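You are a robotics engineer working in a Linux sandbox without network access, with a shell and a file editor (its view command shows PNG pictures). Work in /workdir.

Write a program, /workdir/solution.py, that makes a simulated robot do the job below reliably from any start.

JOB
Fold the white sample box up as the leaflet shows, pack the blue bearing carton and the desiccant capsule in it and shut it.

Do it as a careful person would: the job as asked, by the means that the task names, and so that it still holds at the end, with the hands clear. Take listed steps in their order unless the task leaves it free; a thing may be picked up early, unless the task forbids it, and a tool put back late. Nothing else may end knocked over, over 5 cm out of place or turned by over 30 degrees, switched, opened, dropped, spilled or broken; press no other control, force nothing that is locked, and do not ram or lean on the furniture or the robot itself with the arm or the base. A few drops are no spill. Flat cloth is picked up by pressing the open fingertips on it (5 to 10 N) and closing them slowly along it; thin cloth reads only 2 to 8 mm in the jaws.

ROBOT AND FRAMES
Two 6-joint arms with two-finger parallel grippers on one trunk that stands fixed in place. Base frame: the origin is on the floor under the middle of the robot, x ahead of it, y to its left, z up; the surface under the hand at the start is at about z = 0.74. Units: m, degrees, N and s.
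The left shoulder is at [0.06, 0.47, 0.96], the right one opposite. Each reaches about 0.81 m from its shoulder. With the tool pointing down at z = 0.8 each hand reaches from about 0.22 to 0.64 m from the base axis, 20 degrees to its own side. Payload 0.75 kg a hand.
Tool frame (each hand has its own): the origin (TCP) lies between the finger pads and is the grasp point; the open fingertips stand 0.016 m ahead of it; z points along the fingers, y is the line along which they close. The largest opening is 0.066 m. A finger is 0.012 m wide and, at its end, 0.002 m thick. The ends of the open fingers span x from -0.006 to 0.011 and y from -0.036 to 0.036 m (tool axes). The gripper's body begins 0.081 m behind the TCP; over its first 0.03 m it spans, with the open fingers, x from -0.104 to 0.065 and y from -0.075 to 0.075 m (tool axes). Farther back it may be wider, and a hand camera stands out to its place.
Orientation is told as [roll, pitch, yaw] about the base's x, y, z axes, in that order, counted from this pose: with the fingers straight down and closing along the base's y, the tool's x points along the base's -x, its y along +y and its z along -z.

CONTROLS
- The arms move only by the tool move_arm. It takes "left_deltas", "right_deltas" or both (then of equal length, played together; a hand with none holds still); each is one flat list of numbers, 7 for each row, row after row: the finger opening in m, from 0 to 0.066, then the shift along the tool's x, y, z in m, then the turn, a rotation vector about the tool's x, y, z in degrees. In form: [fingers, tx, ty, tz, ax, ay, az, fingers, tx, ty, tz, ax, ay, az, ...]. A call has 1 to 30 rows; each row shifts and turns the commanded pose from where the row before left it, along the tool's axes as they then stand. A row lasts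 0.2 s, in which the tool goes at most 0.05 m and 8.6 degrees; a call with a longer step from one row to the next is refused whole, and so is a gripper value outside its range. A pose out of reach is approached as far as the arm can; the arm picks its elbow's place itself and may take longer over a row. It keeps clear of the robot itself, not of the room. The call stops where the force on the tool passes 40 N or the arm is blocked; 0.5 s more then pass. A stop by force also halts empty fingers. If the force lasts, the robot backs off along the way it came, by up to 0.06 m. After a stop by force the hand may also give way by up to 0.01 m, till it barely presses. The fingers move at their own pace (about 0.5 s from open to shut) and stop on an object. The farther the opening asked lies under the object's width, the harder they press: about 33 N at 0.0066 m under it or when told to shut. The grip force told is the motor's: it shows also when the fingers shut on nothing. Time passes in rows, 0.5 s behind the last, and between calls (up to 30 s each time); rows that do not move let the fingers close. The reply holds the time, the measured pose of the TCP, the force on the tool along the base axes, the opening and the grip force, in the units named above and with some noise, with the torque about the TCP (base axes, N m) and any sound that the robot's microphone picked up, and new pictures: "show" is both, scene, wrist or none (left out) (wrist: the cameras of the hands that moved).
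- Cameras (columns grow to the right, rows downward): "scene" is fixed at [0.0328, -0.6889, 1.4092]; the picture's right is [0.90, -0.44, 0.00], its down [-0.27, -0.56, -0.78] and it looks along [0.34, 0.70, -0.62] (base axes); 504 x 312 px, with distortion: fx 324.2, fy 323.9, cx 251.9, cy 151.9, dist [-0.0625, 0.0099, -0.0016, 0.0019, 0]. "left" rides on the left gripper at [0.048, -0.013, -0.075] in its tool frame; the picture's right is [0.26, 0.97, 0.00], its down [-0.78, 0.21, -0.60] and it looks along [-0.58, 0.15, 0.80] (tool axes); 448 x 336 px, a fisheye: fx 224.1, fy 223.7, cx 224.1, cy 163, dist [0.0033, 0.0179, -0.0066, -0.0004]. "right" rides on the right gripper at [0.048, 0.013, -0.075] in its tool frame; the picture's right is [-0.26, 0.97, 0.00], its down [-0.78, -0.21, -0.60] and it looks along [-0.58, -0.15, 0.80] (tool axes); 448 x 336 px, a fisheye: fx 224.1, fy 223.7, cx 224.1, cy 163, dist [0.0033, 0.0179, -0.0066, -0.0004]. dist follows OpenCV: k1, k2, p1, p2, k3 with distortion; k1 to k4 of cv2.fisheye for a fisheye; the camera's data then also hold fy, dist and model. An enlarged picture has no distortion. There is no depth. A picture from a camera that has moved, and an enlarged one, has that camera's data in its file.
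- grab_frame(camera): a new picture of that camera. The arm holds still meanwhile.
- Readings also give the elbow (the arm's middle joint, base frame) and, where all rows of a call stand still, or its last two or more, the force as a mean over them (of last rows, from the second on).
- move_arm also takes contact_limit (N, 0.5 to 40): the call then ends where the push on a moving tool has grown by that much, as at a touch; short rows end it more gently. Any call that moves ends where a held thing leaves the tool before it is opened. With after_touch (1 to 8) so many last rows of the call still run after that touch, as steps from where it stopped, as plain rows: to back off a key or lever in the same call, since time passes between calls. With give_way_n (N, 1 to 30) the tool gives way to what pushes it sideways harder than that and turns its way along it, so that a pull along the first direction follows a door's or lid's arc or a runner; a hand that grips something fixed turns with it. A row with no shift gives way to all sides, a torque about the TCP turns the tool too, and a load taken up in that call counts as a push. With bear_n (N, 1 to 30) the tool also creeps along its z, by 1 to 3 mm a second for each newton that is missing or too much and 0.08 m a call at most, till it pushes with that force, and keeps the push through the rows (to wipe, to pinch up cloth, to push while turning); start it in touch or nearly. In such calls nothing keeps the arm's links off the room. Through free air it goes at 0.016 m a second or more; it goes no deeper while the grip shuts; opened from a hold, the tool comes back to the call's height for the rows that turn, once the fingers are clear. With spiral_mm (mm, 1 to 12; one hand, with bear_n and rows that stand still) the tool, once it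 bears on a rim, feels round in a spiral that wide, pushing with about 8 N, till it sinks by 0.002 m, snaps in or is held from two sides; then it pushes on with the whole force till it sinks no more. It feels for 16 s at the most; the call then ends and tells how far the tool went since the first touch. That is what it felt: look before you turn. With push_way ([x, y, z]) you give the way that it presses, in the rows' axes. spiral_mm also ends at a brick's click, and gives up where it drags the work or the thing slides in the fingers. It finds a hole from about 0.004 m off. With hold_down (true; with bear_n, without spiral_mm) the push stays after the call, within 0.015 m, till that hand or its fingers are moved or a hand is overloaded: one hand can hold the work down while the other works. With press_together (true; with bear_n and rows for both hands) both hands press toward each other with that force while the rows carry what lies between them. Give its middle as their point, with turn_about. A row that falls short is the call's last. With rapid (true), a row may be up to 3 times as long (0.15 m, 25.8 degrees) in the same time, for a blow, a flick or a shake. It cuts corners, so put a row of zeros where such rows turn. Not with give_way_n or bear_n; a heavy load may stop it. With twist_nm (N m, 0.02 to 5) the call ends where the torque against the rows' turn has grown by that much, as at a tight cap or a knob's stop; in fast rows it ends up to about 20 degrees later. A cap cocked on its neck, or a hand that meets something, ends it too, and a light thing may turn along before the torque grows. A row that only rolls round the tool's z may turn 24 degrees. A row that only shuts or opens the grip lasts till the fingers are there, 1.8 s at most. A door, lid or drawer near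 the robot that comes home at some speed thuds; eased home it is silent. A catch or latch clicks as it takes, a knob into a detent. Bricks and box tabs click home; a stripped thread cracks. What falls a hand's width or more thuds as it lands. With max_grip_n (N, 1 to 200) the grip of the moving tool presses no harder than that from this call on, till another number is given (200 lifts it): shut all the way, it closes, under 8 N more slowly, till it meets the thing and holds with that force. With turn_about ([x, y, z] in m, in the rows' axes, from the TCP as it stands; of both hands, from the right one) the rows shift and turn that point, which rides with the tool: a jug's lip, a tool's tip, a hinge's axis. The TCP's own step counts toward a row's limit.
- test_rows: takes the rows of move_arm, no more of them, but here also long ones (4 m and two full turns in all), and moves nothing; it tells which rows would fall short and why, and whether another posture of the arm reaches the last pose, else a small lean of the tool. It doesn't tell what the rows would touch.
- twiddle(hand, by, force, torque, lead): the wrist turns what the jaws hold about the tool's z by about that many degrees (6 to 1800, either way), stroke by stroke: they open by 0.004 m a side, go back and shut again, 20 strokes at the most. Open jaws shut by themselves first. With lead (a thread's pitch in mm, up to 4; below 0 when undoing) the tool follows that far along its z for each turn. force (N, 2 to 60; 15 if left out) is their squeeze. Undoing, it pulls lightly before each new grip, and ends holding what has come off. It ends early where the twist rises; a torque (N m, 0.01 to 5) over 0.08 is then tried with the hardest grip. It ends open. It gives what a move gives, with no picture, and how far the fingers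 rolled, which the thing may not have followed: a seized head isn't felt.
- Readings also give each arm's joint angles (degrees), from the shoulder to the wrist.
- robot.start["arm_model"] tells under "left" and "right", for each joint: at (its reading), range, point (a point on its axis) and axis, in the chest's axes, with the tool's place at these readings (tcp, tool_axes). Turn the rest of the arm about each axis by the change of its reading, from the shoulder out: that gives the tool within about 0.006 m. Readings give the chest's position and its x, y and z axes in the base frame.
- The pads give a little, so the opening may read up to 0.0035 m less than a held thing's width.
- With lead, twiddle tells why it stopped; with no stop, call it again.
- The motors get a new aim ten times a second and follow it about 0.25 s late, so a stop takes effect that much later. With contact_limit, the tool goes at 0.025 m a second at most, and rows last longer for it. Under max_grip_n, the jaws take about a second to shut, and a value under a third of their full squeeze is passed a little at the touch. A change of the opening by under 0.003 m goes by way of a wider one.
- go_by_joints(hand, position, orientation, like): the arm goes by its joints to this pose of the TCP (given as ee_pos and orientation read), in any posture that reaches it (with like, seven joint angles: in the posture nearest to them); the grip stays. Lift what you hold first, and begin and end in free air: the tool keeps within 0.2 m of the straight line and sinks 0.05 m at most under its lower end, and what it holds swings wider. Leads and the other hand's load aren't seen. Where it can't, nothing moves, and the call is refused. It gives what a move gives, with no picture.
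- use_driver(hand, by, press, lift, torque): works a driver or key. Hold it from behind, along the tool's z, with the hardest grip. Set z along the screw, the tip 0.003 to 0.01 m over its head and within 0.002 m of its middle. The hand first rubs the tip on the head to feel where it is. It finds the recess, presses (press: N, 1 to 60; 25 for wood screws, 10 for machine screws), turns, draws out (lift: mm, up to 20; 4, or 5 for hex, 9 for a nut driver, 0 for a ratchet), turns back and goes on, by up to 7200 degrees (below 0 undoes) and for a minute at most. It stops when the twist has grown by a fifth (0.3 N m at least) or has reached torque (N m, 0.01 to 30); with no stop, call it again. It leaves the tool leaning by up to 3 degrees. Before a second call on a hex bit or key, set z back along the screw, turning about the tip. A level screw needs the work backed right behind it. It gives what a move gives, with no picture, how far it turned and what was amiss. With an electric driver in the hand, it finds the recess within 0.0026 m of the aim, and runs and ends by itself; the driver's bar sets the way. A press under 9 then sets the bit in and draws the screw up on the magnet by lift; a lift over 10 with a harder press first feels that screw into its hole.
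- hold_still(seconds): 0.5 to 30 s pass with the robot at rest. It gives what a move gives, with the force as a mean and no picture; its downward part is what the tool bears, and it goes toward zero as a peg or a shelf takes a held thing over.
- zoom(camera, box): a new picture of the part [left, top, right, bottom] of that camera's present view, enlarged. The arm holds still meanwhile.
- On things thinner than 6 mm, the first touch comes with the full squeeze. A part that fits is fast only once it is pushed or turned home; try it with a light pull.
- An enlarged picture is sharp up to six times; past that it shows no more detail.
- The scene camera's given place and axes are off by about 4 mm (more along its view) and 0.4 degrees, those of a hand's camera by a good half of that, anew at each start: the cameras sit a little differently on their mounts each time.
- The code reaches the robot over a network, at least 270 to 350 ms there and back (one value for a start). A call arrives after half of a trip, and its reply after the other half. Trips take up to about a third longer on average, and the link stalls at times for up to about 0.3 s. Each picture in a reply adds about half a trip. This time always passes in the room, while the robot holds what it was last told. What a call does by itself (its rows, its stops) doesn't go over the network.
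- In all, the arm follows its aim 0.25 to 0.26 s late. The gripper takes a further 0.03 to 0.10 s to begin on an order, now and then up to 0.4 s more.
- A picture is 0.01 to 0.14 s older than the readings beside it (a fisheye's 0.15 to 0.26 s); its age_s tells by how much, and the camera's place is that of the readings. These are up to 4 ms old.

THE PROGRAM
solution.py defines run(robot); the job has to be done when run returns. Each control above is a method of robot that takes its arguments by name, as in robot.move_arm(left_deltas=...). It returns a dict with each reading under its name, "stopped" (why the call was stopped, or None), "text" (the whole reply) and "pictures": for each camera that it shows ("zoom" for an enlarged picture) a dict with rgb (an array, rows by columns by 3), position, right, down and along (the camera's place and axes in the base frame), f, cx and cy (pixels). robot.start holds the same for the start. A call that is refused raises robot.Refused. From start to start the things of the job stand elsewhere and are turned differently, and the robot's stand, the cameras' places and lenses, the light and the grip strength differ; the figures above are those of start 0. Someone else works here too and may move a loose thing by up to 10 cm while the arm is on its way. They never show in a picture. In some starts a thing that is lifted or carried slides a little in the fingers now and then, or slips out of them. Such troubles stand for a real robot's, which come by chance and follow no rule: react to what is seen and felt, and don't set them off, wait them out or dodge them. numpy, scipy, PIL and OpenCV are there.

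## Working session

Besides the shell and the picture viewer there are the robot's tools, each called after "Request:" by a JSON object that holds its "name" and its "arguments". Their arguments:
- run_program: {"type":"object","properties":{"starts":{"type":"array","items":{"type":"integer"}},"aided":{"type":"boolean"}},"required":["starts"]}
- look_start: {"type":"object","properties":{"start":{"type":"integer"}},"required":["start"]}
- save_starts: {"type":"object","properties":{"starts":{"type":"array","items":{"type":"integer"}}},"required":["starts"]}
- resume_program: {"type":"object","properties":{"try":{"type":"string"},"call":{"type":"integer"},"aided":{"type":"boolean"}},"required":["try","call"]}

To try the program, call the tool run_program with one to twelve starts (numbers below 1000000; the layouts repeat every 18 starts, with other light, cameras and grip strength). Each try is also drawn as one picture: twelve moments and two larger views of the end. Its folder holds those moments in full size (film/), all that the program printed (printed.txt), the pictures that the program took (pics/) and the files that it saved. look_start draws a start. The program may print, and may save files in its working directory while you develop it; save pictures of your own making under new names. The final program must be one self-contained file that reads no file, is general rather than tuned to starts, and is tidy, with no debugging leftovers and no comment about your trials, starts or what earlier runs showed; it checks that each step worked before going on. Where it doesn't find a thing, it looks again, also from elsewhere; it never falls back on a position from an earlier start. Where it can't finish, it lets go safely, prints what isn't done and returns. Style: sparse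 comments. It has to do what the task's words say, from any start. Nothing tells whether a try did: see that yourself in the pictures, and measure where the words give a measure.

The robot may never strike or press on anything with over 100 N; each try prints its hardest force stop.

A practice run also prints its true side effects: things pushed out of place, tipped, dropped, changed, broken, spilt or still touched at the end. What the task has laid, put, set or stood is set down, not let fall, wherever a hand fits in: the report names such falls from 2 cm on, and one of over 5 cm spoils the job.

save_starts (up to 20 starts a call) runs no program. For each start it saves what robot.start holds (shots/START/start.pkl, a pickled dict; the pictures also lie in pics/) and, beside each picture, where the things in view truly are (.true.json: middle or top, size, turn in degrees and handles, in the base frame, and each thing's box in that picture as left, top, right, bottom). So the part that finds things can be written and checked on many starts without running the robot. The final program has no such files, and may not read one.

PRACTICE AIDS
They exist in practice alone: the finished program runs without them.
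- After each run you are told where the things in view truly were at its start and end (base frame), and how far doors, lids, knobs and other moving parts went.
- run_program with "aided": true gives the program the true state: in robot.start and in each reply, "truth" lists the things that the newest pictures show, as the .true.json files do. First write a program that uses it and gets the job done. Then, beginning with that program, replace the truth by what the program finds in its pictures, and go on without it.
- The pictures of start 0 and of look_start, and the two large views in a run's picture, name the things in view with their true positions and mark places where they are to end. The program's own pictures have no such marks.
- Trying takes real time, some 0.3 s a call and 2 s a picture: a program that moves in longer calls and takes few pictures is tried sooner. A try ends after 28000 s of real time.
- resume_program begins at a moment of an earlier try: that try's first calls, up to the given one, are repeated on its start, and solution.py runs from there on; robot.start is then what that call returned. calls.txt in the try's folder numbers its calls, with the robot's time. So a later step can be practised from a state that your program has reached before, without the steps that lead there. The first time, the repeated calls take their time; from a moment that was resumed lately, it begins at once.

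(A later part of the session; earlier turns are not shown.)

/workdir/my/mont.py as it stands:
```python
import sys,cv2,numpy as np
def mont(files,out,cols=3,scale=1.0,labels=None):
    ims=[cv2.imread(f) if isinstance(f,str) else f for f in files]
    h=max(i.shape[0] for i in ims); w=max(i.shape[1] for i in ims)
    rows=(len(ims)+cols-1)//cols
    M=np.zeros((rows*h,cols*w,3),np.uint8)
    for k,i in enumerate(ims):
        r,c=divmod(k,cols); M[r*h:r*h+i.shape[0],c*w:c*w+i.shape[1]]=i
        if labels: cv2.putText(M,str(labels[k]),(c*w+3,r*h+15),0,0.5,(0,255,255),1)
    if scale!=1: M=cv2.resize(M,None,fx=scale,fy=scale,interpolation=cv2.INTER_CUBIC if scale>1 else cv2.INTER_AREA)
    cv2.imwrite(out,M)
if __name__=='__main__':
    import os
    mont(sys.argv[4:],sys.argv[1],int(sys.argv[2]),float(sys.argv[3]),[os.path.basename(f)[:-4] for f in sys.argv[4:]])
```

```bash
cd /workdir; ls -R runs/002_start0; cut -c1-600 runs/002_start0/printed.txt | head -30; cat runs/002_start0/calls.txt; python3 -c "
import json
for s in [6,11]:
  for c in ['scene','left','right']:
    for t in json.load(open(f'/workdir/shots/{s}/pics/000_{c}.true.json'))['things']:
        if t['name'] in('leaflet','white sample box lid flap','white sample box left lid wing'): print(s,t)
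"
```

```text
runs/002_start0:
calls.txt
film
film.png
pics
printed.txt
solution.py

runs/002_start0/film:
00_0s.png
01_0s.png
02_0s.png
03_0s.png
04_0s.png
05_0s.png
06_4s.png
07_4s.png
08_4s.png
09_4s.png
10_4s.png
11_4s.png

runs/002_start0/pics:
000_left.json
000_left.png
000_right.json
000_right.png
000_scene.json
000_scene.png
001_zoom.json
001_zoom.png
002_zoom.json
002_zoom.png
003_zoom.json
003_zoom.png
004_zoom.json
004_zoom.png
005_zoom.json
005_zoom.png
006_zoom.json
006_zoom.png
007_zoom.json
007_zoom.png
008_zoom.json
008_zoom.png
009_zoom.json
009_zoom.png
['Refused', '__class__', '__delattr__', '__dict__', '__dir__', '__doc__', '__eq__', '__firstlineno__', '__format__', '__ge__', '__getattr__', '__getattribute__', '__getstate__', '__gt__', '__hash__', '__init__', '__init_subclass__', '__le__', '__lt__', '__module__', '__ne__', '__new__', '__reduce__', '__reduce_ex__', '__repr__', '__setattr__', '__sizeof__', '__static_attributes__', '__str__', '__subclasshook__', '__weakref__', '_answer', '_n', 'start']
{'position': array([ 0.0328, -0.6889,  1.4092]), 'right': array([ 0.9003, -0.4354,  0.    ]), 'down': array([-0.2711, -0.5607, -0.7824]), 'along': array([ 0.3406,  0.7043, -0.6228]), 'f': 490.7, 'cx': 86.0, 'cy': 142.7, 'age_s': 0.057, 'rgb': (313, 504, 3)}
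1.51 times; it has an f, cx and cy of its own
{'position': array([ 0.0328, -0.6889,  1.4092]), 'right': array([ 0.9003, -0.4354,  0.    ]), 'down': array([-0.2711, -0.5607, -0.7824]), 'along': array([ 0.3406,  0.7043, -0.6228]), 'f': 998.3, 'cx': -53.5, 'cy': 287.0, 'age_s': 0.081, 'rgb': (313, 504, 3)}
3.08 times; it has an f, cx and cy of its own
{'position': array([ 0.0328, -0.6889,  1.4092]), 'right': array([ 0.9003, -0.4354,  0.    ]), 'down': array([-0.2711, -0.5607, -0.7824]), 'along': array([ 0.3406,  0.7043, -0.6228]), 'f': 986.4, 'cx': -269.2, 'cy': 161.2, 'age_s': 0.106, 'rgb': (313, 504, 3)}
3.04 times; it has an f, cx and cy of its own
{'position': array([ 0.0328, -0.6889,  1.4092]), 'right': array([ 0.9003, -0.4354,  0.    ]), 'down': array([-0.2711, -0.5607, -0.7824]), 'along': array([ 0.3406,  0.7043, -0.6228]), 'f': 997.4, 'cx': -53.3, 'cy': 67.6, 'age_s': 0.064, 'rgb': (313, 504, 3)}
3.08 times; it has an f, cx and cy of its own
{'position': array([ 0.0328, -0.6889,  1.4092]), 'right': array([ 0.9003, -0.4354,  0.    ]), 'down': array([-0.2711, -0.5607, -0.7824]), 'along': array([ 0.3406,  0.7043, -0.6228]), 'f': 982.2, 'cx': -174.1, 'cy': -25.0, 'age_s': 0.099, 'rgb': (313, 504, 3)}
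3.03 times; it has an f, cx and cy of its own
{'position': array([ 0.0328, -0.6889,  1.4092]), 'right': array([ 0.9003, -0.4354,  0.    ]), 'down': array([-0.2711, -0.5607, -0.7824]), 'along': array([ 0.3406,  0.7043, -0.6228]), 'f': 624.0, 'cx': 226.6, 'cy': 42.1, 'age_s': 0.067, 'rgb': (313, 504, 3)}
1.92 times; it has an f, cx and cy of its own
{'position': array([ 0.2422, -0.0018,  1.1314]), 'right': array([ 0.2512,  0.9678, -0.0163]), 'down': array([ 0.7812, -0.1927,  0.5937]), 'along': array([ 0.5715, -0.1619, -0.8044]), 'f': 312.9, 'cx': 330.6, 'cy': 39.4, 'age_s': 0.204, 'rgb': (448, 448, 3)}
{'position': array([ 0.2422, -0.0018,  1.1314]), 'right': array([ 0.2512,  0.9678, -0.0163]), 'down': array([ 0.7812, -0.1927,  0.5937]), 'along': array([ 0.5715, -0.1619, -0.8044]), 'f': 448.8, 'cx': 179.0, 'cy': 398.0, 'age_s': 0.196, 'rgb': (448, 448, 3)}
{'position': array([ 0.2422, -0.0017,  1.1314]), 'right': array([ 0.2512,  0.9678, -0.0163]), 'down': array([ 0.7812, -0.1927,  0.5937]), 'along': array([ 0.5715, -0.1619, -0.8044]), 'f': 337.4, 'cx': 453.9, 'cy': 406.0, 'age_s': 0.207, 'rgb': (448, 448, 3)}
dict_keys(['stopped', 'text', '1.51 times; it has an f, cx and cy of its own', 'truth', 'pictures'])
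[{'name': 'white sample box', 'centre': [0.343, -0.057, 0.741], 'size': [0.153, 0.163, 0.003], 'yaw': 166.0, 'tilt': 0, 'foot_top_z': [0.74, 0.743]}, {'name': 'blue bearing carton', 'centre': [0.365, 0.347, 0.75], 'size': [0.053, 0.053, 0.02], 'yaw': 60.0, 'tilt': 0, 'foot_top_z': [0.74, 0.76]}, {'name': 'white sample box inside', 'top': [0.343, -0.059, 0.743], 'size': [0.126, 0.126], 'yaw': 166.0}, {'name': 'desiccant capsule', 'centre': [0.341, 0.203, 0.75], 'size': [0.037, 0.037, 0.02], 'yaw': 69.0, 'tilt': 0, 'foot_top_z': [0.74, 0.76]}, {'name': 'white sample box right side', 'centre': [0
1 0.2 s zoom
2 0.7 s zoom
3 1.2 s zoom
4 1.7 s zoom
5 2.2 s zoom
6 2.7 s zoom
7 3.1 s zoom
8 3.6 s zoom
9 4.2 s zoom
6 {'name': 'leaflet', 'centre': [0.622, -0.083, 0.873], 'size': [0.42, 0.193, 0.265], 'yaw': -83.0, 'tilt': 0, 'foot_top_z': [0.74, 1.005], 'box': [292, 47, 425, 200]}
6 {'name': 'leaflet', 'centre': [0.622, -0.083, 0.873], 'size': [0.42, 0.193, 0.265], 'yaw': -83.0, 'tilt': 0, 'foot_top_z': [0.74, 1.005], 'box': [26, 155, 195, 347]}
6 {'name': 'leaflet', 'centre': [0.622, -0.083, 0.873], 'size': [0.42, 0.193, 0.265], 'yaw': -83.0, 'tilt': 0, 'foot_top_z': [0.74, 1.005], 'box': [177, 101, 406, 301]}
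11 {'name': 'leaflet', 'centre': [0.589, -0.087, 0.873], 'size': [0.42, 0.193, 0.265], 'yaw': -91.0, 'tilt': 0, 'foot_top_z': [0.74, 1.005], 'box': [80, -17, 231, 151]}
11 {'name': 'leaflet', 'centre': [0.589, -0.087, 0.873], 'size': [0.42, 0.193, 0.265], 'yaw': -91.0, 'tilt': 0, 'foot_top_z': [0.74, 1.005], 'box': [-28, 37, 168, 331]}
11 {'name': 'leaflet', 'centre': [0.589, -0.087, 0.873], 'size': [0.42, 0.193, 0.265], 'yaw': -91.0, 'tilt': 0, 'foot_top_z': [0.74, 1.005], 'box': [143, 124, 403, 307]}
```

```bash
cd /workdir; cat > solution.py <<'E'
import numpy as np, cv2, pickle
def run(robot):
    out=[]
    for y in range(0,200,42):
        for x in range(50,270,68):
            r=robot.zoom(camera='scene',box=[x,y,x+84,y+52])
            out.append(r['pictures']['zoom'])
    pickle.dump(out,open('z.pkl','wb'))
E
python3 my/mont.py my/a.png 1 2 shots/7/pics/000_scene.png
```

```text
(no output)
```

Request:
{"name": "run_program", "arguments": {"starts": [7]}}

```text
start 7: the program ran to its end; ended at 10 s after 20 calls; force stops 0; side effects: none; picture: runs/003_start7/film.png
truly, at the start (base frame, m): white sample box middle [0.332, -0.121, 0.741], turned 169.0 degrees; blue bearing carton middle [0.445, 0.132, 0.75], turned 4.0 degrees; white sample box inside top [0.332, -0.123, 0.743], turned 169.0 degrees; desiccant capsule middle [0.42, 0.204, 0.75], turned 108.0 degrees; white sample box back wall middle [0.312, -0.226, 0.741], turned to -0.0 degrees (shut 90.0, open 0.0); white sample box right side middle [0.233, -0.102, 0.741], turned to -0.0 degrees (shut 90.0, open 0.0); white sample box left side middle [0.432, -0.141, 0.741], turned to -0.0 degrees (shut 90.0, open 0.0); white sample box front wall middle [0.353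, -0.017, 0.741], turned to -0.0 degrees (shut 90.0, open 0.0); white sample box right back ear middle [0.213, -0.206, 0.741], turned to 0.0 degrees (shut 90.0, open 0.0); white sample box left back ear middle [0.411, -0.244, 0.741], turned to 0.0 degrees (shut 90.0, open 0.0); white sample box wall top middle [0.358, 0.01, 0.741], turned to -0.0 degrees (shut 90.0, open 0.0); white sample box right front ear middle [0.254, 0.003, 0.741], turned to -0.0 degrees (shut 90.0, open 0.0); white sample box left front ear middle [0.452, -0.035, 0.741], turned to -0.0 degrees (shut 90.0, open 0.0); white sample box inner wall middle [0.363, 0.037, 0.741], turned to 0.0 degrees (shut 90.0, open 0.0); white sample box lid middle [0.293, -0.325, 0.741], turned to 0.0 degrees (shut 90.0, open 0.0); white sample box right lid wing middle [0.203, -0.31, 0.741], turned to 0.0 degrees (shut 90.0, open 0.0)
truly, at the end (base frame, m): white sample box middle [0.332, -0.121, 0.741], turned 169.0 degrees; blue bearing carton middle [0.445, 0.132, 0.75], turned 4.0 degrees; white sample box inside top [0.332, -0.123, 0.743], turned 169.0 degrees; desiccant capsule middle [0.42, 0.204, 0.75], turned 108.0 degrees; white sample box back wall middle [0.312, -0.226, 0.741], turned to -0.0 degrees (shut 90.0, open 0.0); white sample box right side middle [0.233, -0.102, 0.741], turned to -0.0 degrees (shut 90.0, open 0.0); white sample box left side middle [0.432, -0.141, 0.741], turned to -0.0 degrees (shut 90.0, open 0.0); white sample box front wall middle [0.353, -0.017, 0.741], turned to -0.0 degrees (shut 90.0, open 0.0); white sample box right back ear middle [0.213, -0.206, 0.741], turned to 0.0 degrees (shut 90.0, open 0.0); white sample box left back ear middle [0.411, -0.244, 0.741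], turned to 0.0 degrees (shut 90.0, open 0.0); white sample box wall top middle [0.358, 0.01, 0.741], turned to -0.0 degrees (shut 90.0, open 0.0); white sample box right front ear middle [0.254, 0.003, 0.741], turned to -0.0 degrees (shut 90.0, open 0.0); white sample box left front ear middle [0.452, -0.035, 0.741], turned to -0.0 degrees (shut 90.0, open 0.0); white sample box inner wall middle [0.363, 0.037, 0.741], turned to 0.0 degrees (shut 90.0, open 0.0); white sample box lid middle [0.293, -0.325, 0.741], turned to 0.0 degrees (shut 90.0, open 0.0); white sample box right lid wing middle [0.203, -0.31, 0.741], turned to 0.0 degrees (shut 90.0, open 0.0)
truly, parts that move: white sample box back wall turns from 90 (shut) to 0 (open) degrees: -0 at the start, -0 to -0 on the way, -0 at the end; white sample box right side turns from 90 (shut) to 0 (open) degrees: -0 at the start, -0 to -0 on the way, -0 at the end; white sample box left side turns from 90 (shut) to 0 (open) degrees: -0 at the start, -0 to -0 on the way, -0 at the end; white sample box front wall turns from 90 (shut) to 0 (open) degrees: -0 at the start, -0 to -0 on the way, -0 at the end; white sample box right back ear turns from 90 (shut) to 0 (open) degrees: 0 at the start, 0 to 0 on the way, 0 at the end; white sample box left back ear turns from 90 (shut) to 0 (open) degrees: 0 at the start, 0 to 0 on the way, 0 at the end; white sample box wall top turns from 90 (shut) to 0 (open) degrees: -0 at the start, -0 to -0 on the way, -0 at the end; white sample box right front ear turns from 90 (shut) to 0 (open) degrees: -0 at the start, -0 to -0 on the way, -0 at the end
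```

```bash
cd /workdir; cat > my/leaf.py <<'E'
import pickle,numpy as np,cv2
Z=pickle.load(open('runs/003_start7/z.pkl','rb'))
F=2400
W,H=1700,1600
x0,y0=-1250,-950
M=np.zeros((H,W,3),np.uint8)
for p in Z:
    s=F/p['f']
    A=np.array([[s,0,-p['cx']*s-x0],[0,s,-p['cy']*s-y0]])
    w=cv2.warpAffine(p['rgb'][...,::-1],A,(W,H),flags=cv2.INTER_CUBIC)
    m=np.zeros(p['rgb'].shape[:2],np.uint8); m[8:-8,8:-8]=1
    m=cv2.warpAffine(m,A,(W,H),flags=cv2.INTER_NEAREST)
    M[m>0]=w[m>0]
cv2.imwrite('my/a.png',M)
E
python3 my/leaf.py
```

```text
(no output)
```

View /workdir/my/a.png

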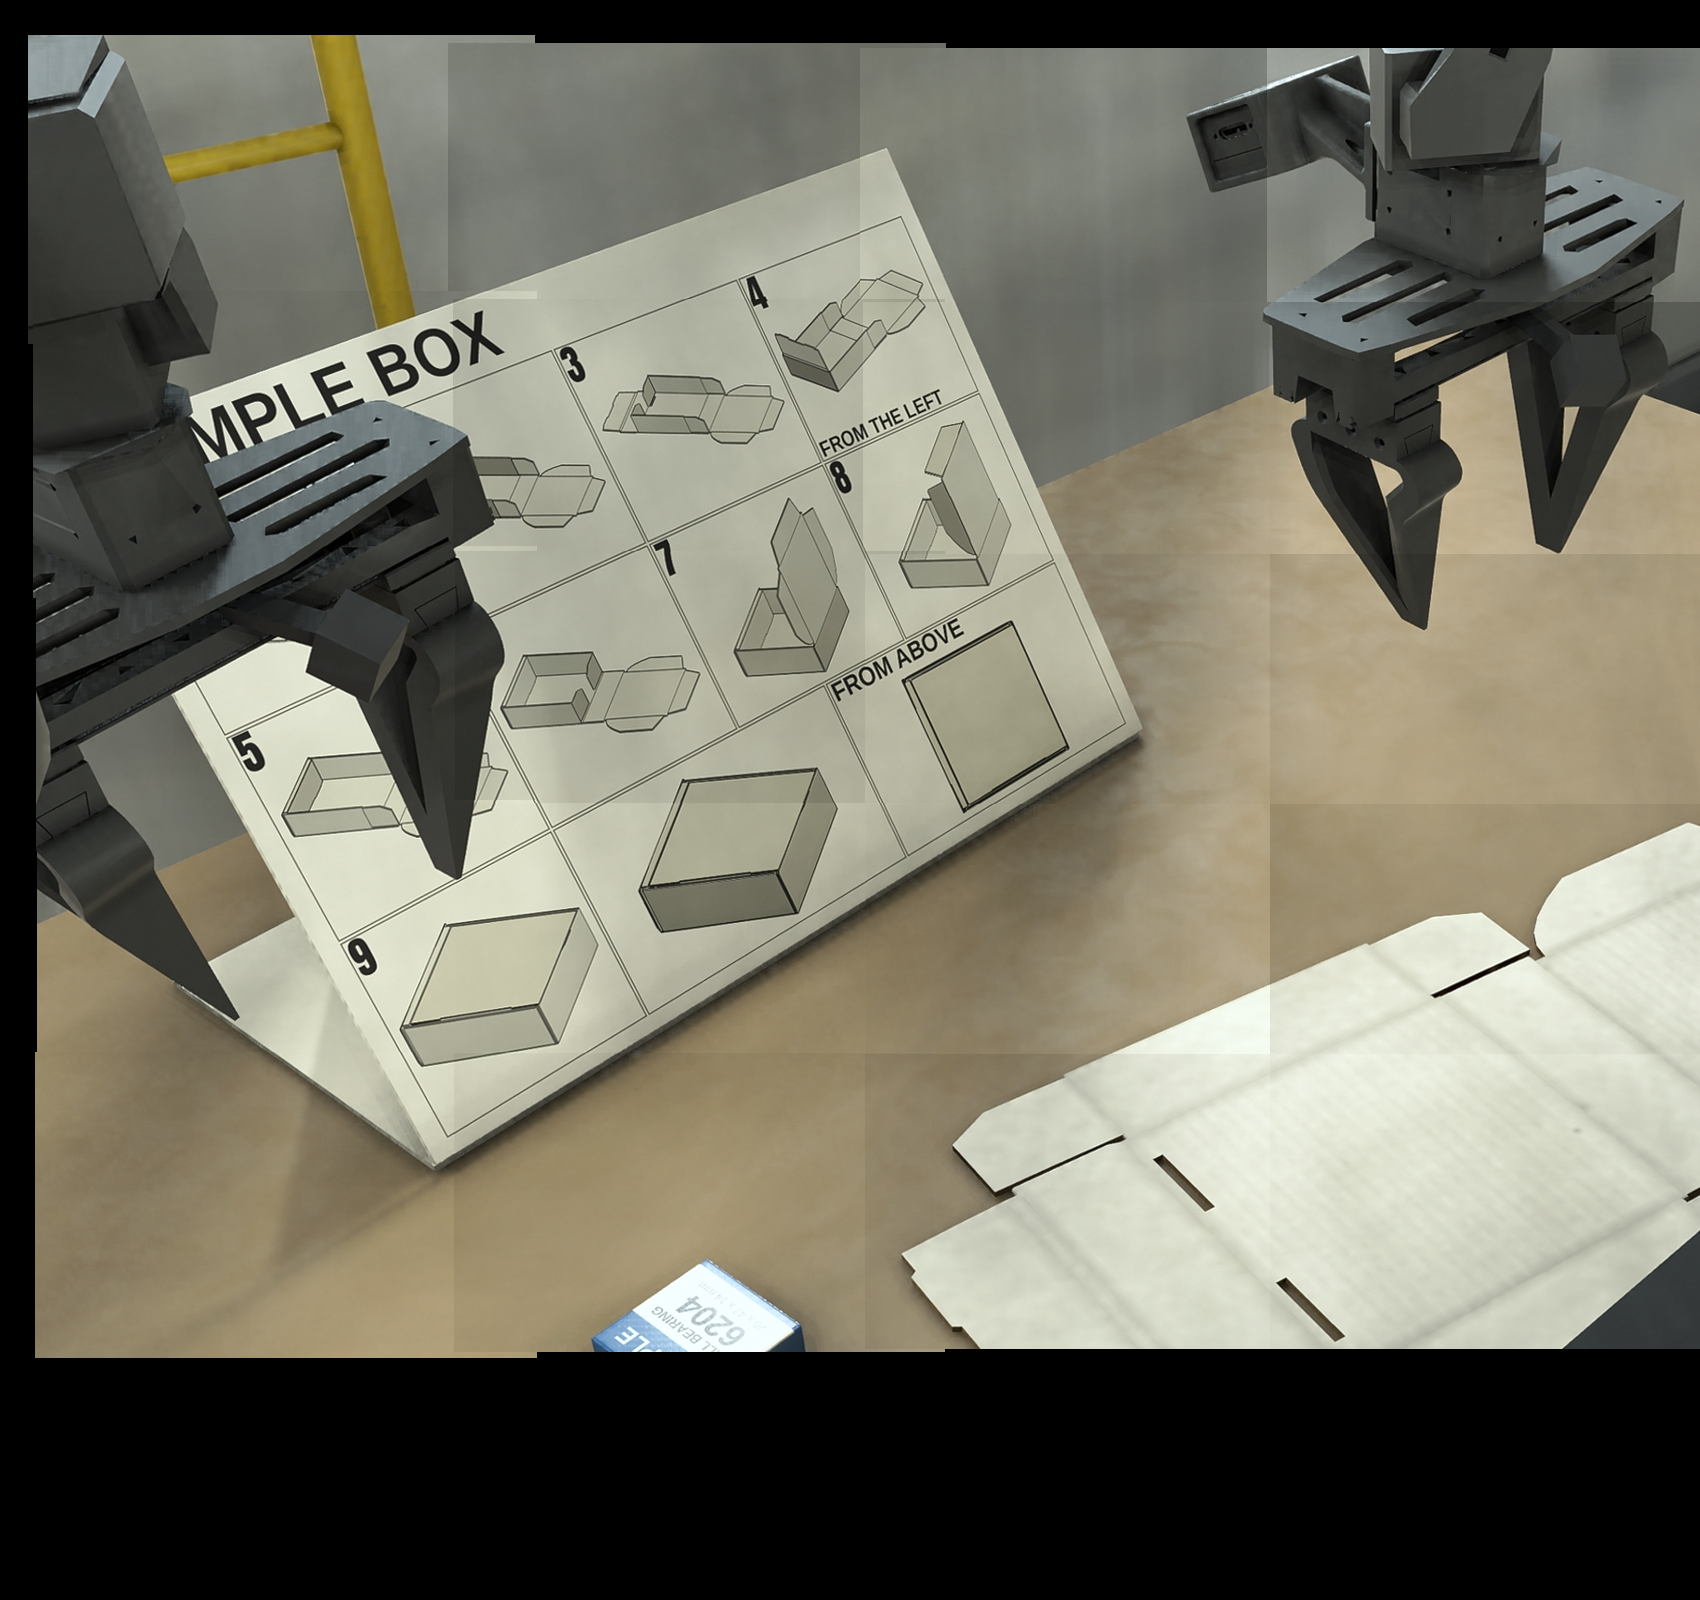

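```bash
cd /workdir; python3 -c "
import importlib
for m in ['numpy','scipy','cv2','PIL','matplotlib','numba','mujoco','skimage','sklearn','torch']:
    try: print(m,importlib.import_module(m).__version__)
    except Exception as e: print(m,'no')
"; which gcc g++ cc clang
cat > solution.py <<'E'
import numpy as np, cv2, pickle, os, sys
from scipy.spatial.transform import Rotation as Rot
R0=np.diag([-1.,1,-1])
def pose(r,h):
    return np.array(r[h+'_ee_pos']),Rot.from_euler('xyz',r[h+'_orientation'],degrees=True).as_matrix()@R0
def rows(p0,Ra,p1,Rb,g,step=0.03,ang=6):
    rv=Rot.from_matrix(Ra.T@Rb).as_rotvec()
    n=int(max(1,np.ceil(np.linalg.norm(p1-p0)/step),np.ceil(np.degrees(np.linalg.norm(rv))/ang)))
    out=[];R=Ra
    for i in range(n):
        out+=[g,*(R.T@(p1-p0)/n),*np.degrees(rv/n)]
        R=R@Rot.from_rotvec(rv/n).as_matrix()
    return [float(x) for x in out]
def run(robot):
    print(os.getcwd(),os.path.exists('/workdir/my/mont.py'))
    r=robot.start
    log=[r]
    p,R=pose(r,'left')
    print(R,r['arm_model']['left']['tool_axes'])
    r=robot.move_arm(left_deltas=rows(p,R,np.array([0.3,0.55,0.9]),R0,0.066)); print(r['text']); print(r.keys())
    out=[]
    for y in range(20,180,42):
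        for x in range(60,260,68):
            out.append(robot.zoom(camera='scene',box=[x,y,x+84,y+52])['pictures']['zoom'])
    pickle.dump(out,open('z.pkl','wb'))
    p,R=pose(r,'right')
    for i in range(3):
        r=robot.move_arm(right_deltas=[0.066,0,0,0,0,0,0]); print('still',r['right_ee_pos'],r['right_orientation'],r['right_ft_force'],r['clock'])
    for d in [0.002]*5+[-0.002]*5:
        r=robot.move_arm(right_deltas=[0.066,0,0,d,0,0,0]); print('z',d,r['right_ee_pos'],r['right_orientation'],r['right_ft_force'],r['clock'])
    for d in [0.002]*5+[-0.002]*5:
        r=robot.move_arm(right_deltas=[0.066,d,0,0,0,0,0]); print('x',d,r['right_ee_pos'],r['right_orientation'],r['right_ft_force'],r['clock'])
    for d in [0.03,-0.03]*2:
        r=robot.move_arm(right_deltas=[0.066,0,0,d,0,0,0]); print('z',d,r['right_ee_pos'],r['right_orientation'],r['right_ft_force'],r['clock'])
        r=robot.hold_still(seconds=1); print('  ',r['right_ee_pos'],r['right_orientation'],r['right_ft_force'],r['clock'])
    print(robot.test_rows(right_deltas=[0.066,0,0,0.1,0,0,0, 0.066,0,0,0,0,80,0]))
    cp,cR=p,R
    for (x,y,z,pit,yaw) in [(0.33,-0.12,0.95,35,0),(0.33,-0.2,1.0,35,0),(0.33,-0.12,0.9,35,0),(0.35,-0.3,0.9,30,0),(0.35,-0.0,0.9,30,0),(0.33,-0.12,0.95,0,60),(0.33,-0.12,0.95,0,-60),(0.3,-0.12,0.9,0,0)]:
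        p1=np.array([x,y,z]); R1=Rot.from_euler('xyz',[0,pit,yaw],degrees=True).as_matrix()@R0
        r=robot.move_arm(right_deltas=rows(cp,cR,p1,R1,0.066)); cp,cR=p1,R1
        r=robot.hold_still(seconds=0.5)
        print((x,y,z,pit,yaw),r['right_ee_pos'],r['right_orientation'],r['right_ft_force'],r['right_joint angles'],r['stopped'])
        a=robot.grab_frame(camera='right'); b=robot.zoom(camera='right',box=[80,10,380,230]); c=robot.grab_frame(camera='scene')
        log.append((r,a,b,c))
    print(a['text'],a.keys())
    pickle.dump(log,open('log.pkl','wb'))
E
```

```text
numpy 2.3.5
scipy 1.16.1
cv2 4.12.0
PIL 12.3.0
matplotlib no
numba no
mujoco 3.10.0
skimage no
sklearn no
torch nowhich: no gcc in (/usr/local/sbin:/usr/local/bin:/usr/sbin:/usr/bin:/sbin:/bin)
which: no g++ in (/usr/local/sbin:/usr/local/bin:/usr/sbin:/usr/bin:/sbin:/bin)
which: no cc in (/usr/local/sbin:/usr/local/bin:/usr/sbin:/usr/bin:/sbin:/bin)
which: no clang in (/usr/local/sbin:/usr/local/bin:/usr/sbin:/usr/bin:/sbin:/bin)
```

Request:
{"name": "run_program", "arguments": {"starts": [7], "aided": true}}

```text
start 7: the program ran to its end; ended at 89 s after 85 calls; force stops 0; side effects: none; picture: runs/004_start7/film.png
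truly, at the start (base frame, m): white sample box middle [0.332, -0.121, 0.741], turned 169.0 degrees; blue bearing carton middle [0.445, 0.132, 0.75], turned 4.0 degrees; white sample box inside top [0.332, -0.123, 0.743], turned 169.0 degrees; desiccant capsule middle [0.42, 0.204, 0.75], turned 108.0 degrees; white sample box back wall middle [0.312, -0.226, 0.741], turned to -0.0 degrees (shut 90.0, open 0.0); white sample box right side middle [0.233, -0.102, 0.741], turned to -0.0 degrees (shut 90.0, open 0.0); white sample box left side middle [0.432, -0.141, 0.741], turned to -0.0 degrees (shut 90.0, open 0.0); white sample box front wall middle [0.353, -0.017, 0.741], turned to -0.0 degrees (shut 90.0, open 0.0); white sample box right back ear middle [0.213, -0.206, 0.741], turned to 0.0 degrees (shut 90.0, open 0.0); white sample box left back ear middle [0.411, -0.244, 0.741], turned to 0.0 degrees (shut 90.0, open 0.0); white sample box wall top middle [0.358, 0.01, 0.741], turned to -0.0 degrees (shut 90.0, open 0.0); white sample box right front ear middle [0.254, 0.003, 0.741], turned to -0.0 degrees (shut 90.0, open 0.0); white sample box left front ear middle [0.452, -0.035, 0.741], turned to -0.0 degrees (shut 90.0, open 0.0); white sample box inner wall middle [0.363, 0.037, 0.741], turned to 0.0 degrees (shut 90.0, open 0.0); white sample box lid middle [0.293, -0.325, 0.741], turned to 0.0 degrees (shut 90.0, open 0.0); white sample box right lid wing middle [0.203, -0.31, 0.741], turned to 0.0 degrees (shut 90.0, open 0.0)
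truly, at the end (base frame, m): white sample box middle [0.332, -0.121, 0.741], turned 169.0 degrees; blue bearing carton middle [0.445, 0.132, 0.75], turned 4.0 degrees; white sample box inside top [0.332, -0.123, 0.743], turned 169.0 degrees; desiccant capsule middle [0.42, 0.204, 0.75], turned 108.0 degrees; white sample box right side middle [0.233, -0.102, 0.741], turned to -0.0 degrees (shut 90.0, open 0.0); white sample box back wall middle [0.312, -0.226, 0.741], turned to -0.0 degrees (shut 90.0, open 0.0); white sample box right back ear middle [0.213, -0.206, 0.741], turned to 0.0 degrees (shut 90.0, open 0.0); white sample box left side middle [0.432, -0.141, 0.741], turned to -0.0 degrees (shut 90.0, open 0.0); white sample box front wall middle [0.353, -0.017, 0.741], turned to -0.0 degrees (shut 90.0, open 0.0); white sample box left back ear middle [0.411, -0.244, 0.741], turned to 0.0 degrees (shut 90.0, open 0.0); white sample box right front ear middle [0.254, 0.003, 0.741], turned to -0.0 degrees (shut 90.0, open 0.0); white sample box wall top middle [0.358, 0.01, 0.741], turned to -0.0 degrees (shut 90.0, open 0.0); white sample box left front ear middle [0.452, -0.035, 0.741], turned to -0.0 degrees (shut 90.0, open 0.0); white sample box lid middle [0.293, -0.325, 0.741], turned to 0.0 degrees (shut 90.0, open 0.0); white sample box inner wall middle [0.363, 0.037, 0.741], turned to 0.0 degrees (shut 90.0, open 0.0); white sample box right lid wing middle [0.203, -0.31, 0.741], turned to 0.0 degrees (shut 90.0, open 0.0)
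truly, parts that move: white sample box back wall turns from 90 (shut) to 0 (open) degrees: -0 at the start, -0 to -0 on the way, -0 at the end; white sample box right side turns from 90 (shut) to 0 (open) degrees: -0 at the start, -0 to -0 on the way, -0 at the end; white sample box left side turns from 90 (shut) to 0 (open) degrees: -0 at the start, -0 to -0 on the way, -0 at the end; white sample box front wall turns from 90 (shut) to 0 (open) degrees: -0 at the start, -0 to -0 on the way, -0 at the end; white sample box right back ear turns from 90 (shut) to 0 (open) degrees: 0 at the start, 0 to 0 on the way, 0 at the end; white sample box left back ear turns from 90 (shut) to 0 (open) degrees: 0 at the start, 0 to 0 on the way, 0 at the end; white sample box wall top turns from 90 (shut) to 0 (open) degrees: -0 at the start, -0 to -0 on the way, -0 at the end; white sample box right front ear turns from 90 (shut) to 0 (open) degrees: -0 at the start, -0 to -0 on the way, -0 at the end
, 'now': 0.0, 'shut_open': [90.0, 0.0]}, {'name': 'white sample box wall top', 'centre': [0.358, 0.01, 0.741], 'moves': 'turns', 'axis': [0.98, -0.19, 0.0], 'pivot': [0.357, 0.007, 0.741], 'now': -0.0, 'shut_open': [90.0, 0.0]}, {'name': 'white sample box right front ear', 'centre': [0.254, 0.003, 0.741], 'handles': [[0.262, 0.025, 0.741]], 'moves': 'turns', 'axis': [0.98, -0.19, 0.0], 'pivot': [0.247, -0.025, 0.741], 'now': -0.0, 'shut_open': [90.0, 0.0]}, {'name': 'white sample box left front ear', 'centre': [0.452, -0.035, 0.741], 'handles': [[0.447, -0.011, 0.741]], 'moves': 'turns', 'axis': [0.98, -0.19, 0.0], 'pivot': [0.447, -0.064, 0.741], 'now': -0.0, 'shut_open': [90.0, 0.0]}, {'name': 'white sample box inner wall', 'centre': [0.363, 0.037, 0.741], 'handles': [[0.366, 0.053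, 0.741]], 'moves': 'turns', 'axis': [0.98, -0.19, 0.0], 'pivot': [0.359, 0.014, 0.741], 'now': 0.0, 'shut_open': [90.0, 0.0]}, {'name': 'white sample box lid', 'centre': [0.293, -0.325, 0.741], 'moves': 'turns', 'axis': [-0.98, 0.19, 0.0], 'pivot': [0.307, -0.249, 0.741], 'now': 0.0, 'shut_open': [90.0, 0.0]}, {'name': 'white sample box right lid wing', 'centre': [0.203, -0.31, 0.741], 'handles': [[0.187, -0.319, 0.741]], 'moves': 'turns', 'axis': [0.19, 0.98, 0.0], 'pivot': [0.222, -0.311, 0.741], 'now': 0.0, 'shut_open': [90.0, 0.0]}], 'pictures': {}}
(0.33, -0.12, 0.95, 35, 0) [0.3298, -0.1199, 0.9515] [0.2, 34.5, 0.3] [-11.9, -10.8, -2.2] [42.4, 35.7, 0.0, 64.4, 23.4, 105.5, 43.3] None
(0.33, -0.2, 1.0, 35, 0) [0.332, -0.197, 0.9943] [0.1, 35.4, 0.0] [12.0, 9.1, -0.3] [35.1, 24.4, 0.0, 75.5, 20.7, 109.0, 36.8] None
(0.33, -0.12, 0.9, 35, 0) [0.329, -0.1214, 0.9018] [0.1, 34.9, 0.2] [-10.0, -10.0, 1.7] [42.3, 38.3, 0.0, 69.7, 22.9, 98.6, 40.1] None
(0.35, -0.3, 0.9, 30, 0) [0.3499, -0.2969, 0.8953] [0.1, 30.9, 0.2] [12.2, 5.3, -2.5] [23.8, 22.1, 0.0, 97.6, 12.0, 89.0, 20.3] None
(0.35, -0.0, 0.9, 30, 0) [0.3491, -0.0201, 0.8993] [0.0, 29.9, 0.0] [-8.0, -8.8, 1.8] [49.2, 65.6, 0.0, 16.3, 24.9, 116.5, 56.7] None
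(0.33, -0.12, 0.95, 0, 60) [0.3289, -0.1403, 0.9435] [0.2, 0.6, 60.2] [7.0, 9.4, -1.3] [50.8, 16.2, 0.0, 90.8, 0.0, 73.6, -9.4] None
(0.33, -0.12, 0.95, 0, -60) [0.3289, -0.1408, 0.9443] [-0.5, -0.2, -59.4] [7.9, 9.6, -0.4] [50.7, 16.0, 0.0, 91.0, 0.0, 73.5, 110.1] None
(0.3, -0.12, 0.9, 0, 0) [0.3006, -0.1408, 0.8985] [-0.2, -0.1, -0.4] [4.0, 5.0, -0.5] [53.9, 15.9, 0.0, 100.6, -0.2, 63.5, 54.3] None
taken dict_keys(['stopped', 'text', 'taken', 'truth', 'pictures'])
```

```bash
cd /workdir; cut -c1-420 runs/004_start7/printed.txt | head -75; sed -i 's#runs/003_start7#runs/004_start7#' my/leaf.py; cat >> my/leaf.py <<'E'
cv2.imwrite('my/a.png',M[100:1250,50:1200])
E
python3 my/leaf.py
```

```text
/workdir/runs/004_start7 True
[[-0.99987511  0.00188233 -0.01569146]
 [ 0.00174511  0.99996016  0.00875394]
 [ 0.01570732  0.00872546 -0.99983856]] [[-0.9999, 0.0023, 0.0151], [0.0024, 1.0, 0.0088], [-0.0151, 0.0089, -0.9998]]
clock: 3.1
left_ee_pos: [0.3022, 0.5473, 0.9018]
left_orientation: [-0.7, -0.6, 0.0]
left_ft_force: [1.8, -0.3, 4.0]
left_torque: [-0.01, 0.21, -0.04]
left_finger_gap: 0.066
left_gripper_force: 0.1
left_joint angles: [-18.4, -10.9, 0.0, 134.1, 1.0, 56.5, -19.0]
left_elbow: [0.0627, 0.4701, 1.2638]
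right_ee_pos: [0.3241, -0.1387, 1.0143]
right_orientation: [-0.8, 0.6, 0.2]
right_ft_force: [-1.4, -3.5, -2.0]
right_torque: [0.22, -0.1, -0.01]
right_finger_gap: 0.0658
right_gripper_force: 0.0
right_joint angles: [51.5, 13.6, 0.0, 80.9, 0.0, 86.6, 51.2]
right_elbow: [0.1398, -0.3681, 1.2367]
left joints allow a turn about the tool's z of: [150.0, -190.0]
chest position: [0.0001, 0.0, 0.9599]
chest axes: [[1.0, 0.0, 0.0], [0.0, 1.0, 0.0], [0.0, 0.0, 1.0]]
dict_keys(['stopped', 'text', 'clock', 'left_ee_pos', 'left_orientation', 'left_ft_force', 'left_torque', 'left_finger_gap', 'left_gripper_force', 'left_joint angles', 'left_elbow', 'right_ee_pos', 'right_orientation', 'right_ft_force', 'right_torque', 'right_finger_gap', 'right_gripper_force', 'right_joint angles', 'right_elbow', "left joints allow a turn about the tool's z of", 'chest position', 'chest axes', 'trut
still [0.3241, -0.1386, 1.0145] [-0.9, 0.6, 0.2] [-0.6, -2.2, -1.2] 10.2
still [0.3241, -0.1386, 1.0146] [-0.9, 0.6, 0.2] [-0.2, -2.1, -0.6] 11.2
still [0.3241, -0.1386, 1.0146] [-0.9, 0.6, 0.2] [-1.1, -0.6, -1.1] 12.3
z 0.002 [0.3245, -0.1381, 1.0145] [-0.7, 0.5, 0.2] [4.0, 5.0, 5.1] 13.3
z 0.002 [0.3247, -0.1375, 1.0142] [-0.6, 0.5, 0.2] [3.2, 4.7, 4.7] 14.4
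z 0.002 [0.3243, -0.1381, 1.0109] [-0.7, 0.5, 0.2] [3.0, 4.3, 3.4] 15.4
z 0.002 [0.3248, -0.1377, 1.0098] [-0.6, 0.4, 0.2] [3.2, 1.4, 4.1] 16.5
z 0.002 [0.3245, -0.138, 1.0067] [-0.7, 0.5, 0.2] [2.5, 3.4, 5.0] 17.5
z -0.002 [0.3242, -0.1382, 1.0066] [-0.7, 0.5, 0.2] [-3.2, -3.9, -1.7] 18.6
z -0.002 [0.3236, -0.1393, 1.0069] [-1.0, 0.7, 0.2] [-4.7, -6.5, -4.8] 19.6
z -0.002 [0.3233, -0.1396, 1.0072] [-1.1, 0.8, 0.2] [-5.4, -7.4, -6.1] 20.6
z -0.002 [0.323, -0.1396, 1.0089] [-1.2, 0.9, 0.2] [-5.0, -7.4, -4.6] 21.7
z -0.002 [0.3235, -0.1393, 1.0112] [-1.1, 0.8, 0.2] [-5.6, -7.1, -6.0] 22.7
x 0.002 [0.3227, -0.1389, 1.0112] [-1.1, 0.8, 0.2] [0.4, -0.9, -3.1] 23.8
x 0.002 [0.3217, -0.1379, 1.0116] [-1.1, 0.8, 0.2] [3.5, 4.5, 0.1] 24.8
x 0.002 [0.3207, -0.1372, 1.0118] [-1.1, 0.8, 0.2] [6.5, 8.9, 2.9] 25.8
x 0.002 [0.318, -0.1376, 1.0093] [-1.5, 1.1, 0.2] [10.3, 11.5, 3.5] 26.9
x 0.002 [0.3164, -0.1373, 1.0086] [-1.5, 1.1, 0.2] [9.8, 12.4, 2.6] 27.9
x -0.002 [0.3164, -0.1373, 1.0086] [-1.5, 1.1, 0.2] [3.6, 4.3, -2.0] 29.0
x -0.002 [0.3164, -0.1373, 1.0088] [-1.5, 1.1, 0.2] [1.5, 1.6, -1.8] 30.0
x -0.002 [0.3182, -0.1386, 1.0093] [-1.5, 1.1, 0.2] [-1.9, -1.8, -4.4] 31.1
x -0.002 [0.3205, -0.139, 1.011] [-1.3, 0.9, 0.2] [-4.2, -4.8, -6.7] 32.1
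x -0.002 [0.322, -0.1387, 1.0129] [-1.1, 0.8, 0.2] [-5.7, -7.9, -5.6] 33.1
z 0.03 [0.3233, -0.1371, 0.9903] [-0.4, 0.2, 0.2] [0.9, 1.6, 4.9] 34.2
   [0.3232, -0.1373, 0.9892] [-0.5, 0.3, 0.2] [0.9, 0.5, 5.4] 36.0
z -0.03 [0.3221, -0.1386, 1.009] [-1.4, 1.0, 0.2] [-3.8, -3.8, -5.4] 37.0
   [0.3223, -0.1386, 1.0096] [-1.4, 1.0, 0.2] [-3.4, -3.1, -5.3] 38.9
z 0.03 [0.3234, -0.1372, 0.9899] [-0.5, 0.3, 0.2] [1.4, 1.7, 4.3] 39.9
   [0.3231, -0.1375, 0.9891] [-0.5, 0.3, 0.2] [0.7, 1.4, 4.5] 41.7
z -0.03 [0.3227, -0.1383, 1.0093] [-1.3, 0.9, 0.2] [-3.5, -5.0, -4.9] 42.8
   [0.3226, -0.1381, 1.0101] [-1.3, 0.9, 0.2] [-3.1, -4.1, -5.1] 44.6
{'stopped': None, 'text': 'right hand would fall short: row 2 (row 2: joint 5 at its end (1 is at the shoulder); short by 0.001 m and 12.0 degrees; no clear posture reaches the last pose from here; it does with the tool turned by [3.0, 0.0, -15.0] degrees about the base axes)', 'right hand would fall short': 'row 2 (row 2: joint 5 at its end (1 is at the shoulder); short by 0.001 m and 12.0 degrees; no clear posture 
(0.33, -0.12, 0.95, 35, 0) [0.3298, -0.1199, 0.9515] [0.2, 34.5, 0.3] [-11.9, -10.8, -2.2] [42.4, 35.7, 0.0, 64.4, 23.4, 105.5, 43.3] None
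(0.33, -0.2, 1.0, 35, 0) [0.332, -0.197, 0.9943] [0.1, 35.4, 0.0] [12.0, 9.1, -0.3] [35.1, 24.4, 0.0, 75.5, 20.7, 109.0, 36.8] None
(0.33, -0.12, 0.9, 35, 0) [0.329, -0.1214, 0.9018] [0.1, 34.9, 0.2] [-10.0, -10.0, 1.7] [42.3, 38.3, 0.0, 69.7, 22.9, 98.6, 40.1] None
(0.35, -0.3, 0.9, 30, 0) [0.3499, -0.2969, 0.8953] [0.1, 30.9, 0.2] [12.2, 5.3, -2.5] [23.8, 22.1, 0.0, 97.6, 12.0, 89.0, 20.3] None
(0.35, -0.0, 0.9, 30, 0) [0.3491, -0.0201, 0.8993] [0.0, 29.9, 0.0] [-8.0, -8.8, 1.8] [49.2, 65.6, 0.0, 16.3, 24.9, 116.5, 56.7] None
(0.33, -0.12, 0.95, 0, 60) [0.3289, -0.1403, 0.9435] [0.2, 0.6, 60.2] [7.0, 9.4, -1.3] [50.8, 16.2, 0.0, 90.8, 0.0, 73.6, -9.4] None
(0.33, -0.12, 0.95, 0, -60) [0.3289, -0.1408, 0.9443] [-0.5, -0.2, -59.4] [7.9, 9.6, -0.4] [50.7, 16.0, 0.0, 91.0, 0.0, 73.5, 110.1] None
(0.3, -0.12, 0.9, 0, 0) [0.3006, -0.1408, 0.8985] [-0.2, -0.1, -0.4] [4.0, 5.0, -0.5] [53.9, 15.9, 0.0, 100.6, -0.2, 63.5, 54.3] None
taken dict_keys(['stopped', 'text', 'taken', 'truth', 'pictures'])
```

View /workdir/my/a.png

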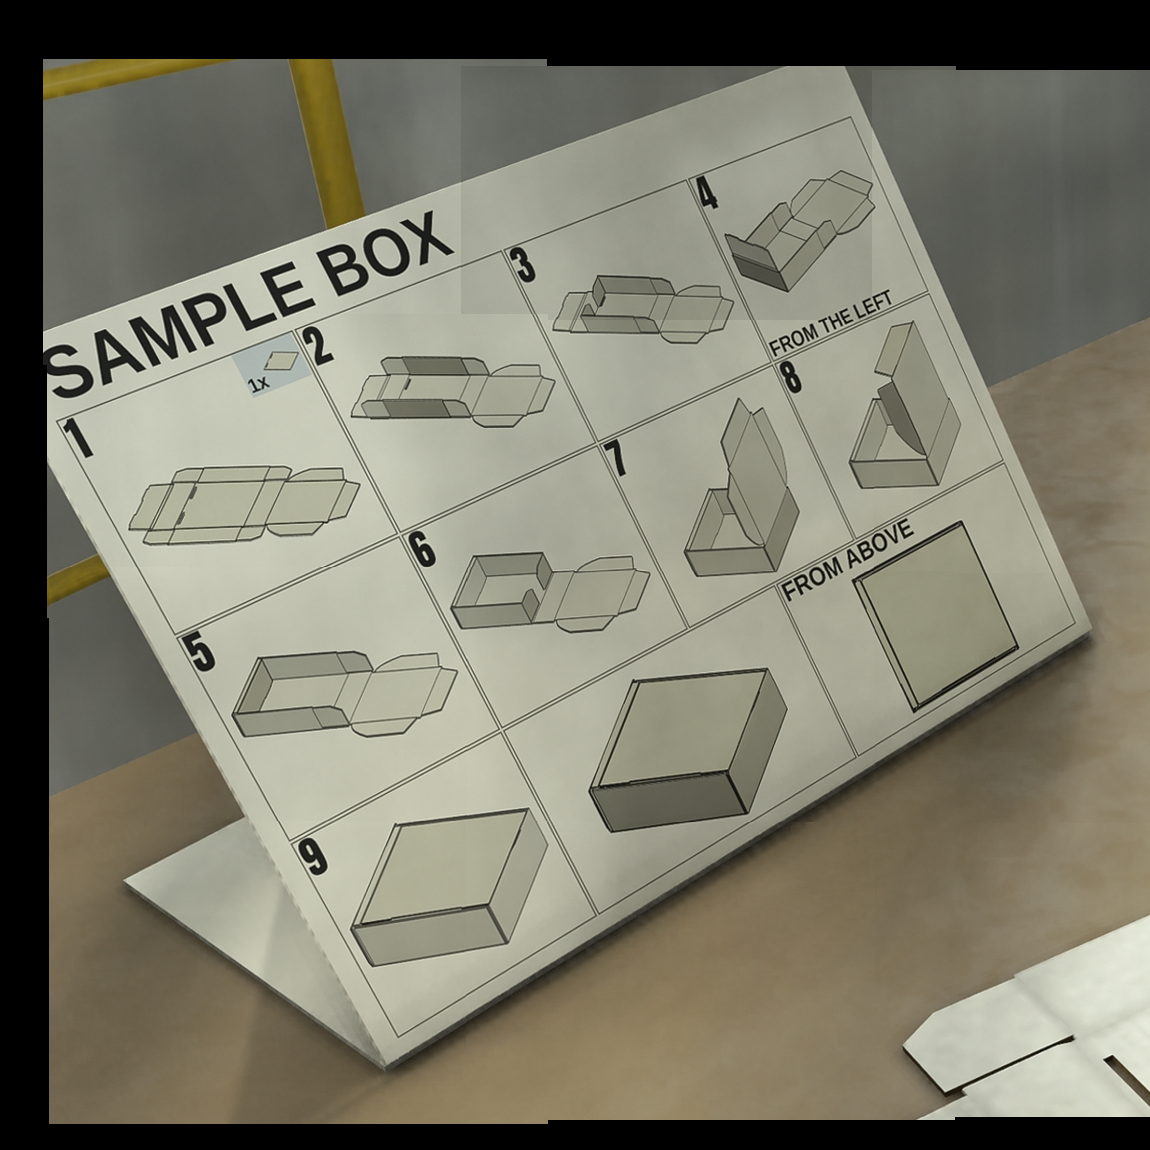

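```bash
cd /workdir; cat > my/v.py <<'E'
import pickle,sys,cv2
sys.path.insert(0,'my'); from mont import mont
L=pickle.load(open('runs/004_start7/log.pkl','rb'))[1:]
ims=[]
for i in [0,2,3,5,7]:
    r,a,b,c=L[i]
    ims+= [a['pictures']['right']['rgb'][...,::-1],b['pictures']['zoom']['rgb'][...,::-1],c['pictures']['scene']['rgb'][...,::-1]]
mont(ims,'my/a.png',3,0.8)
E
python3 my/v.py
```

```text
(no output)
```

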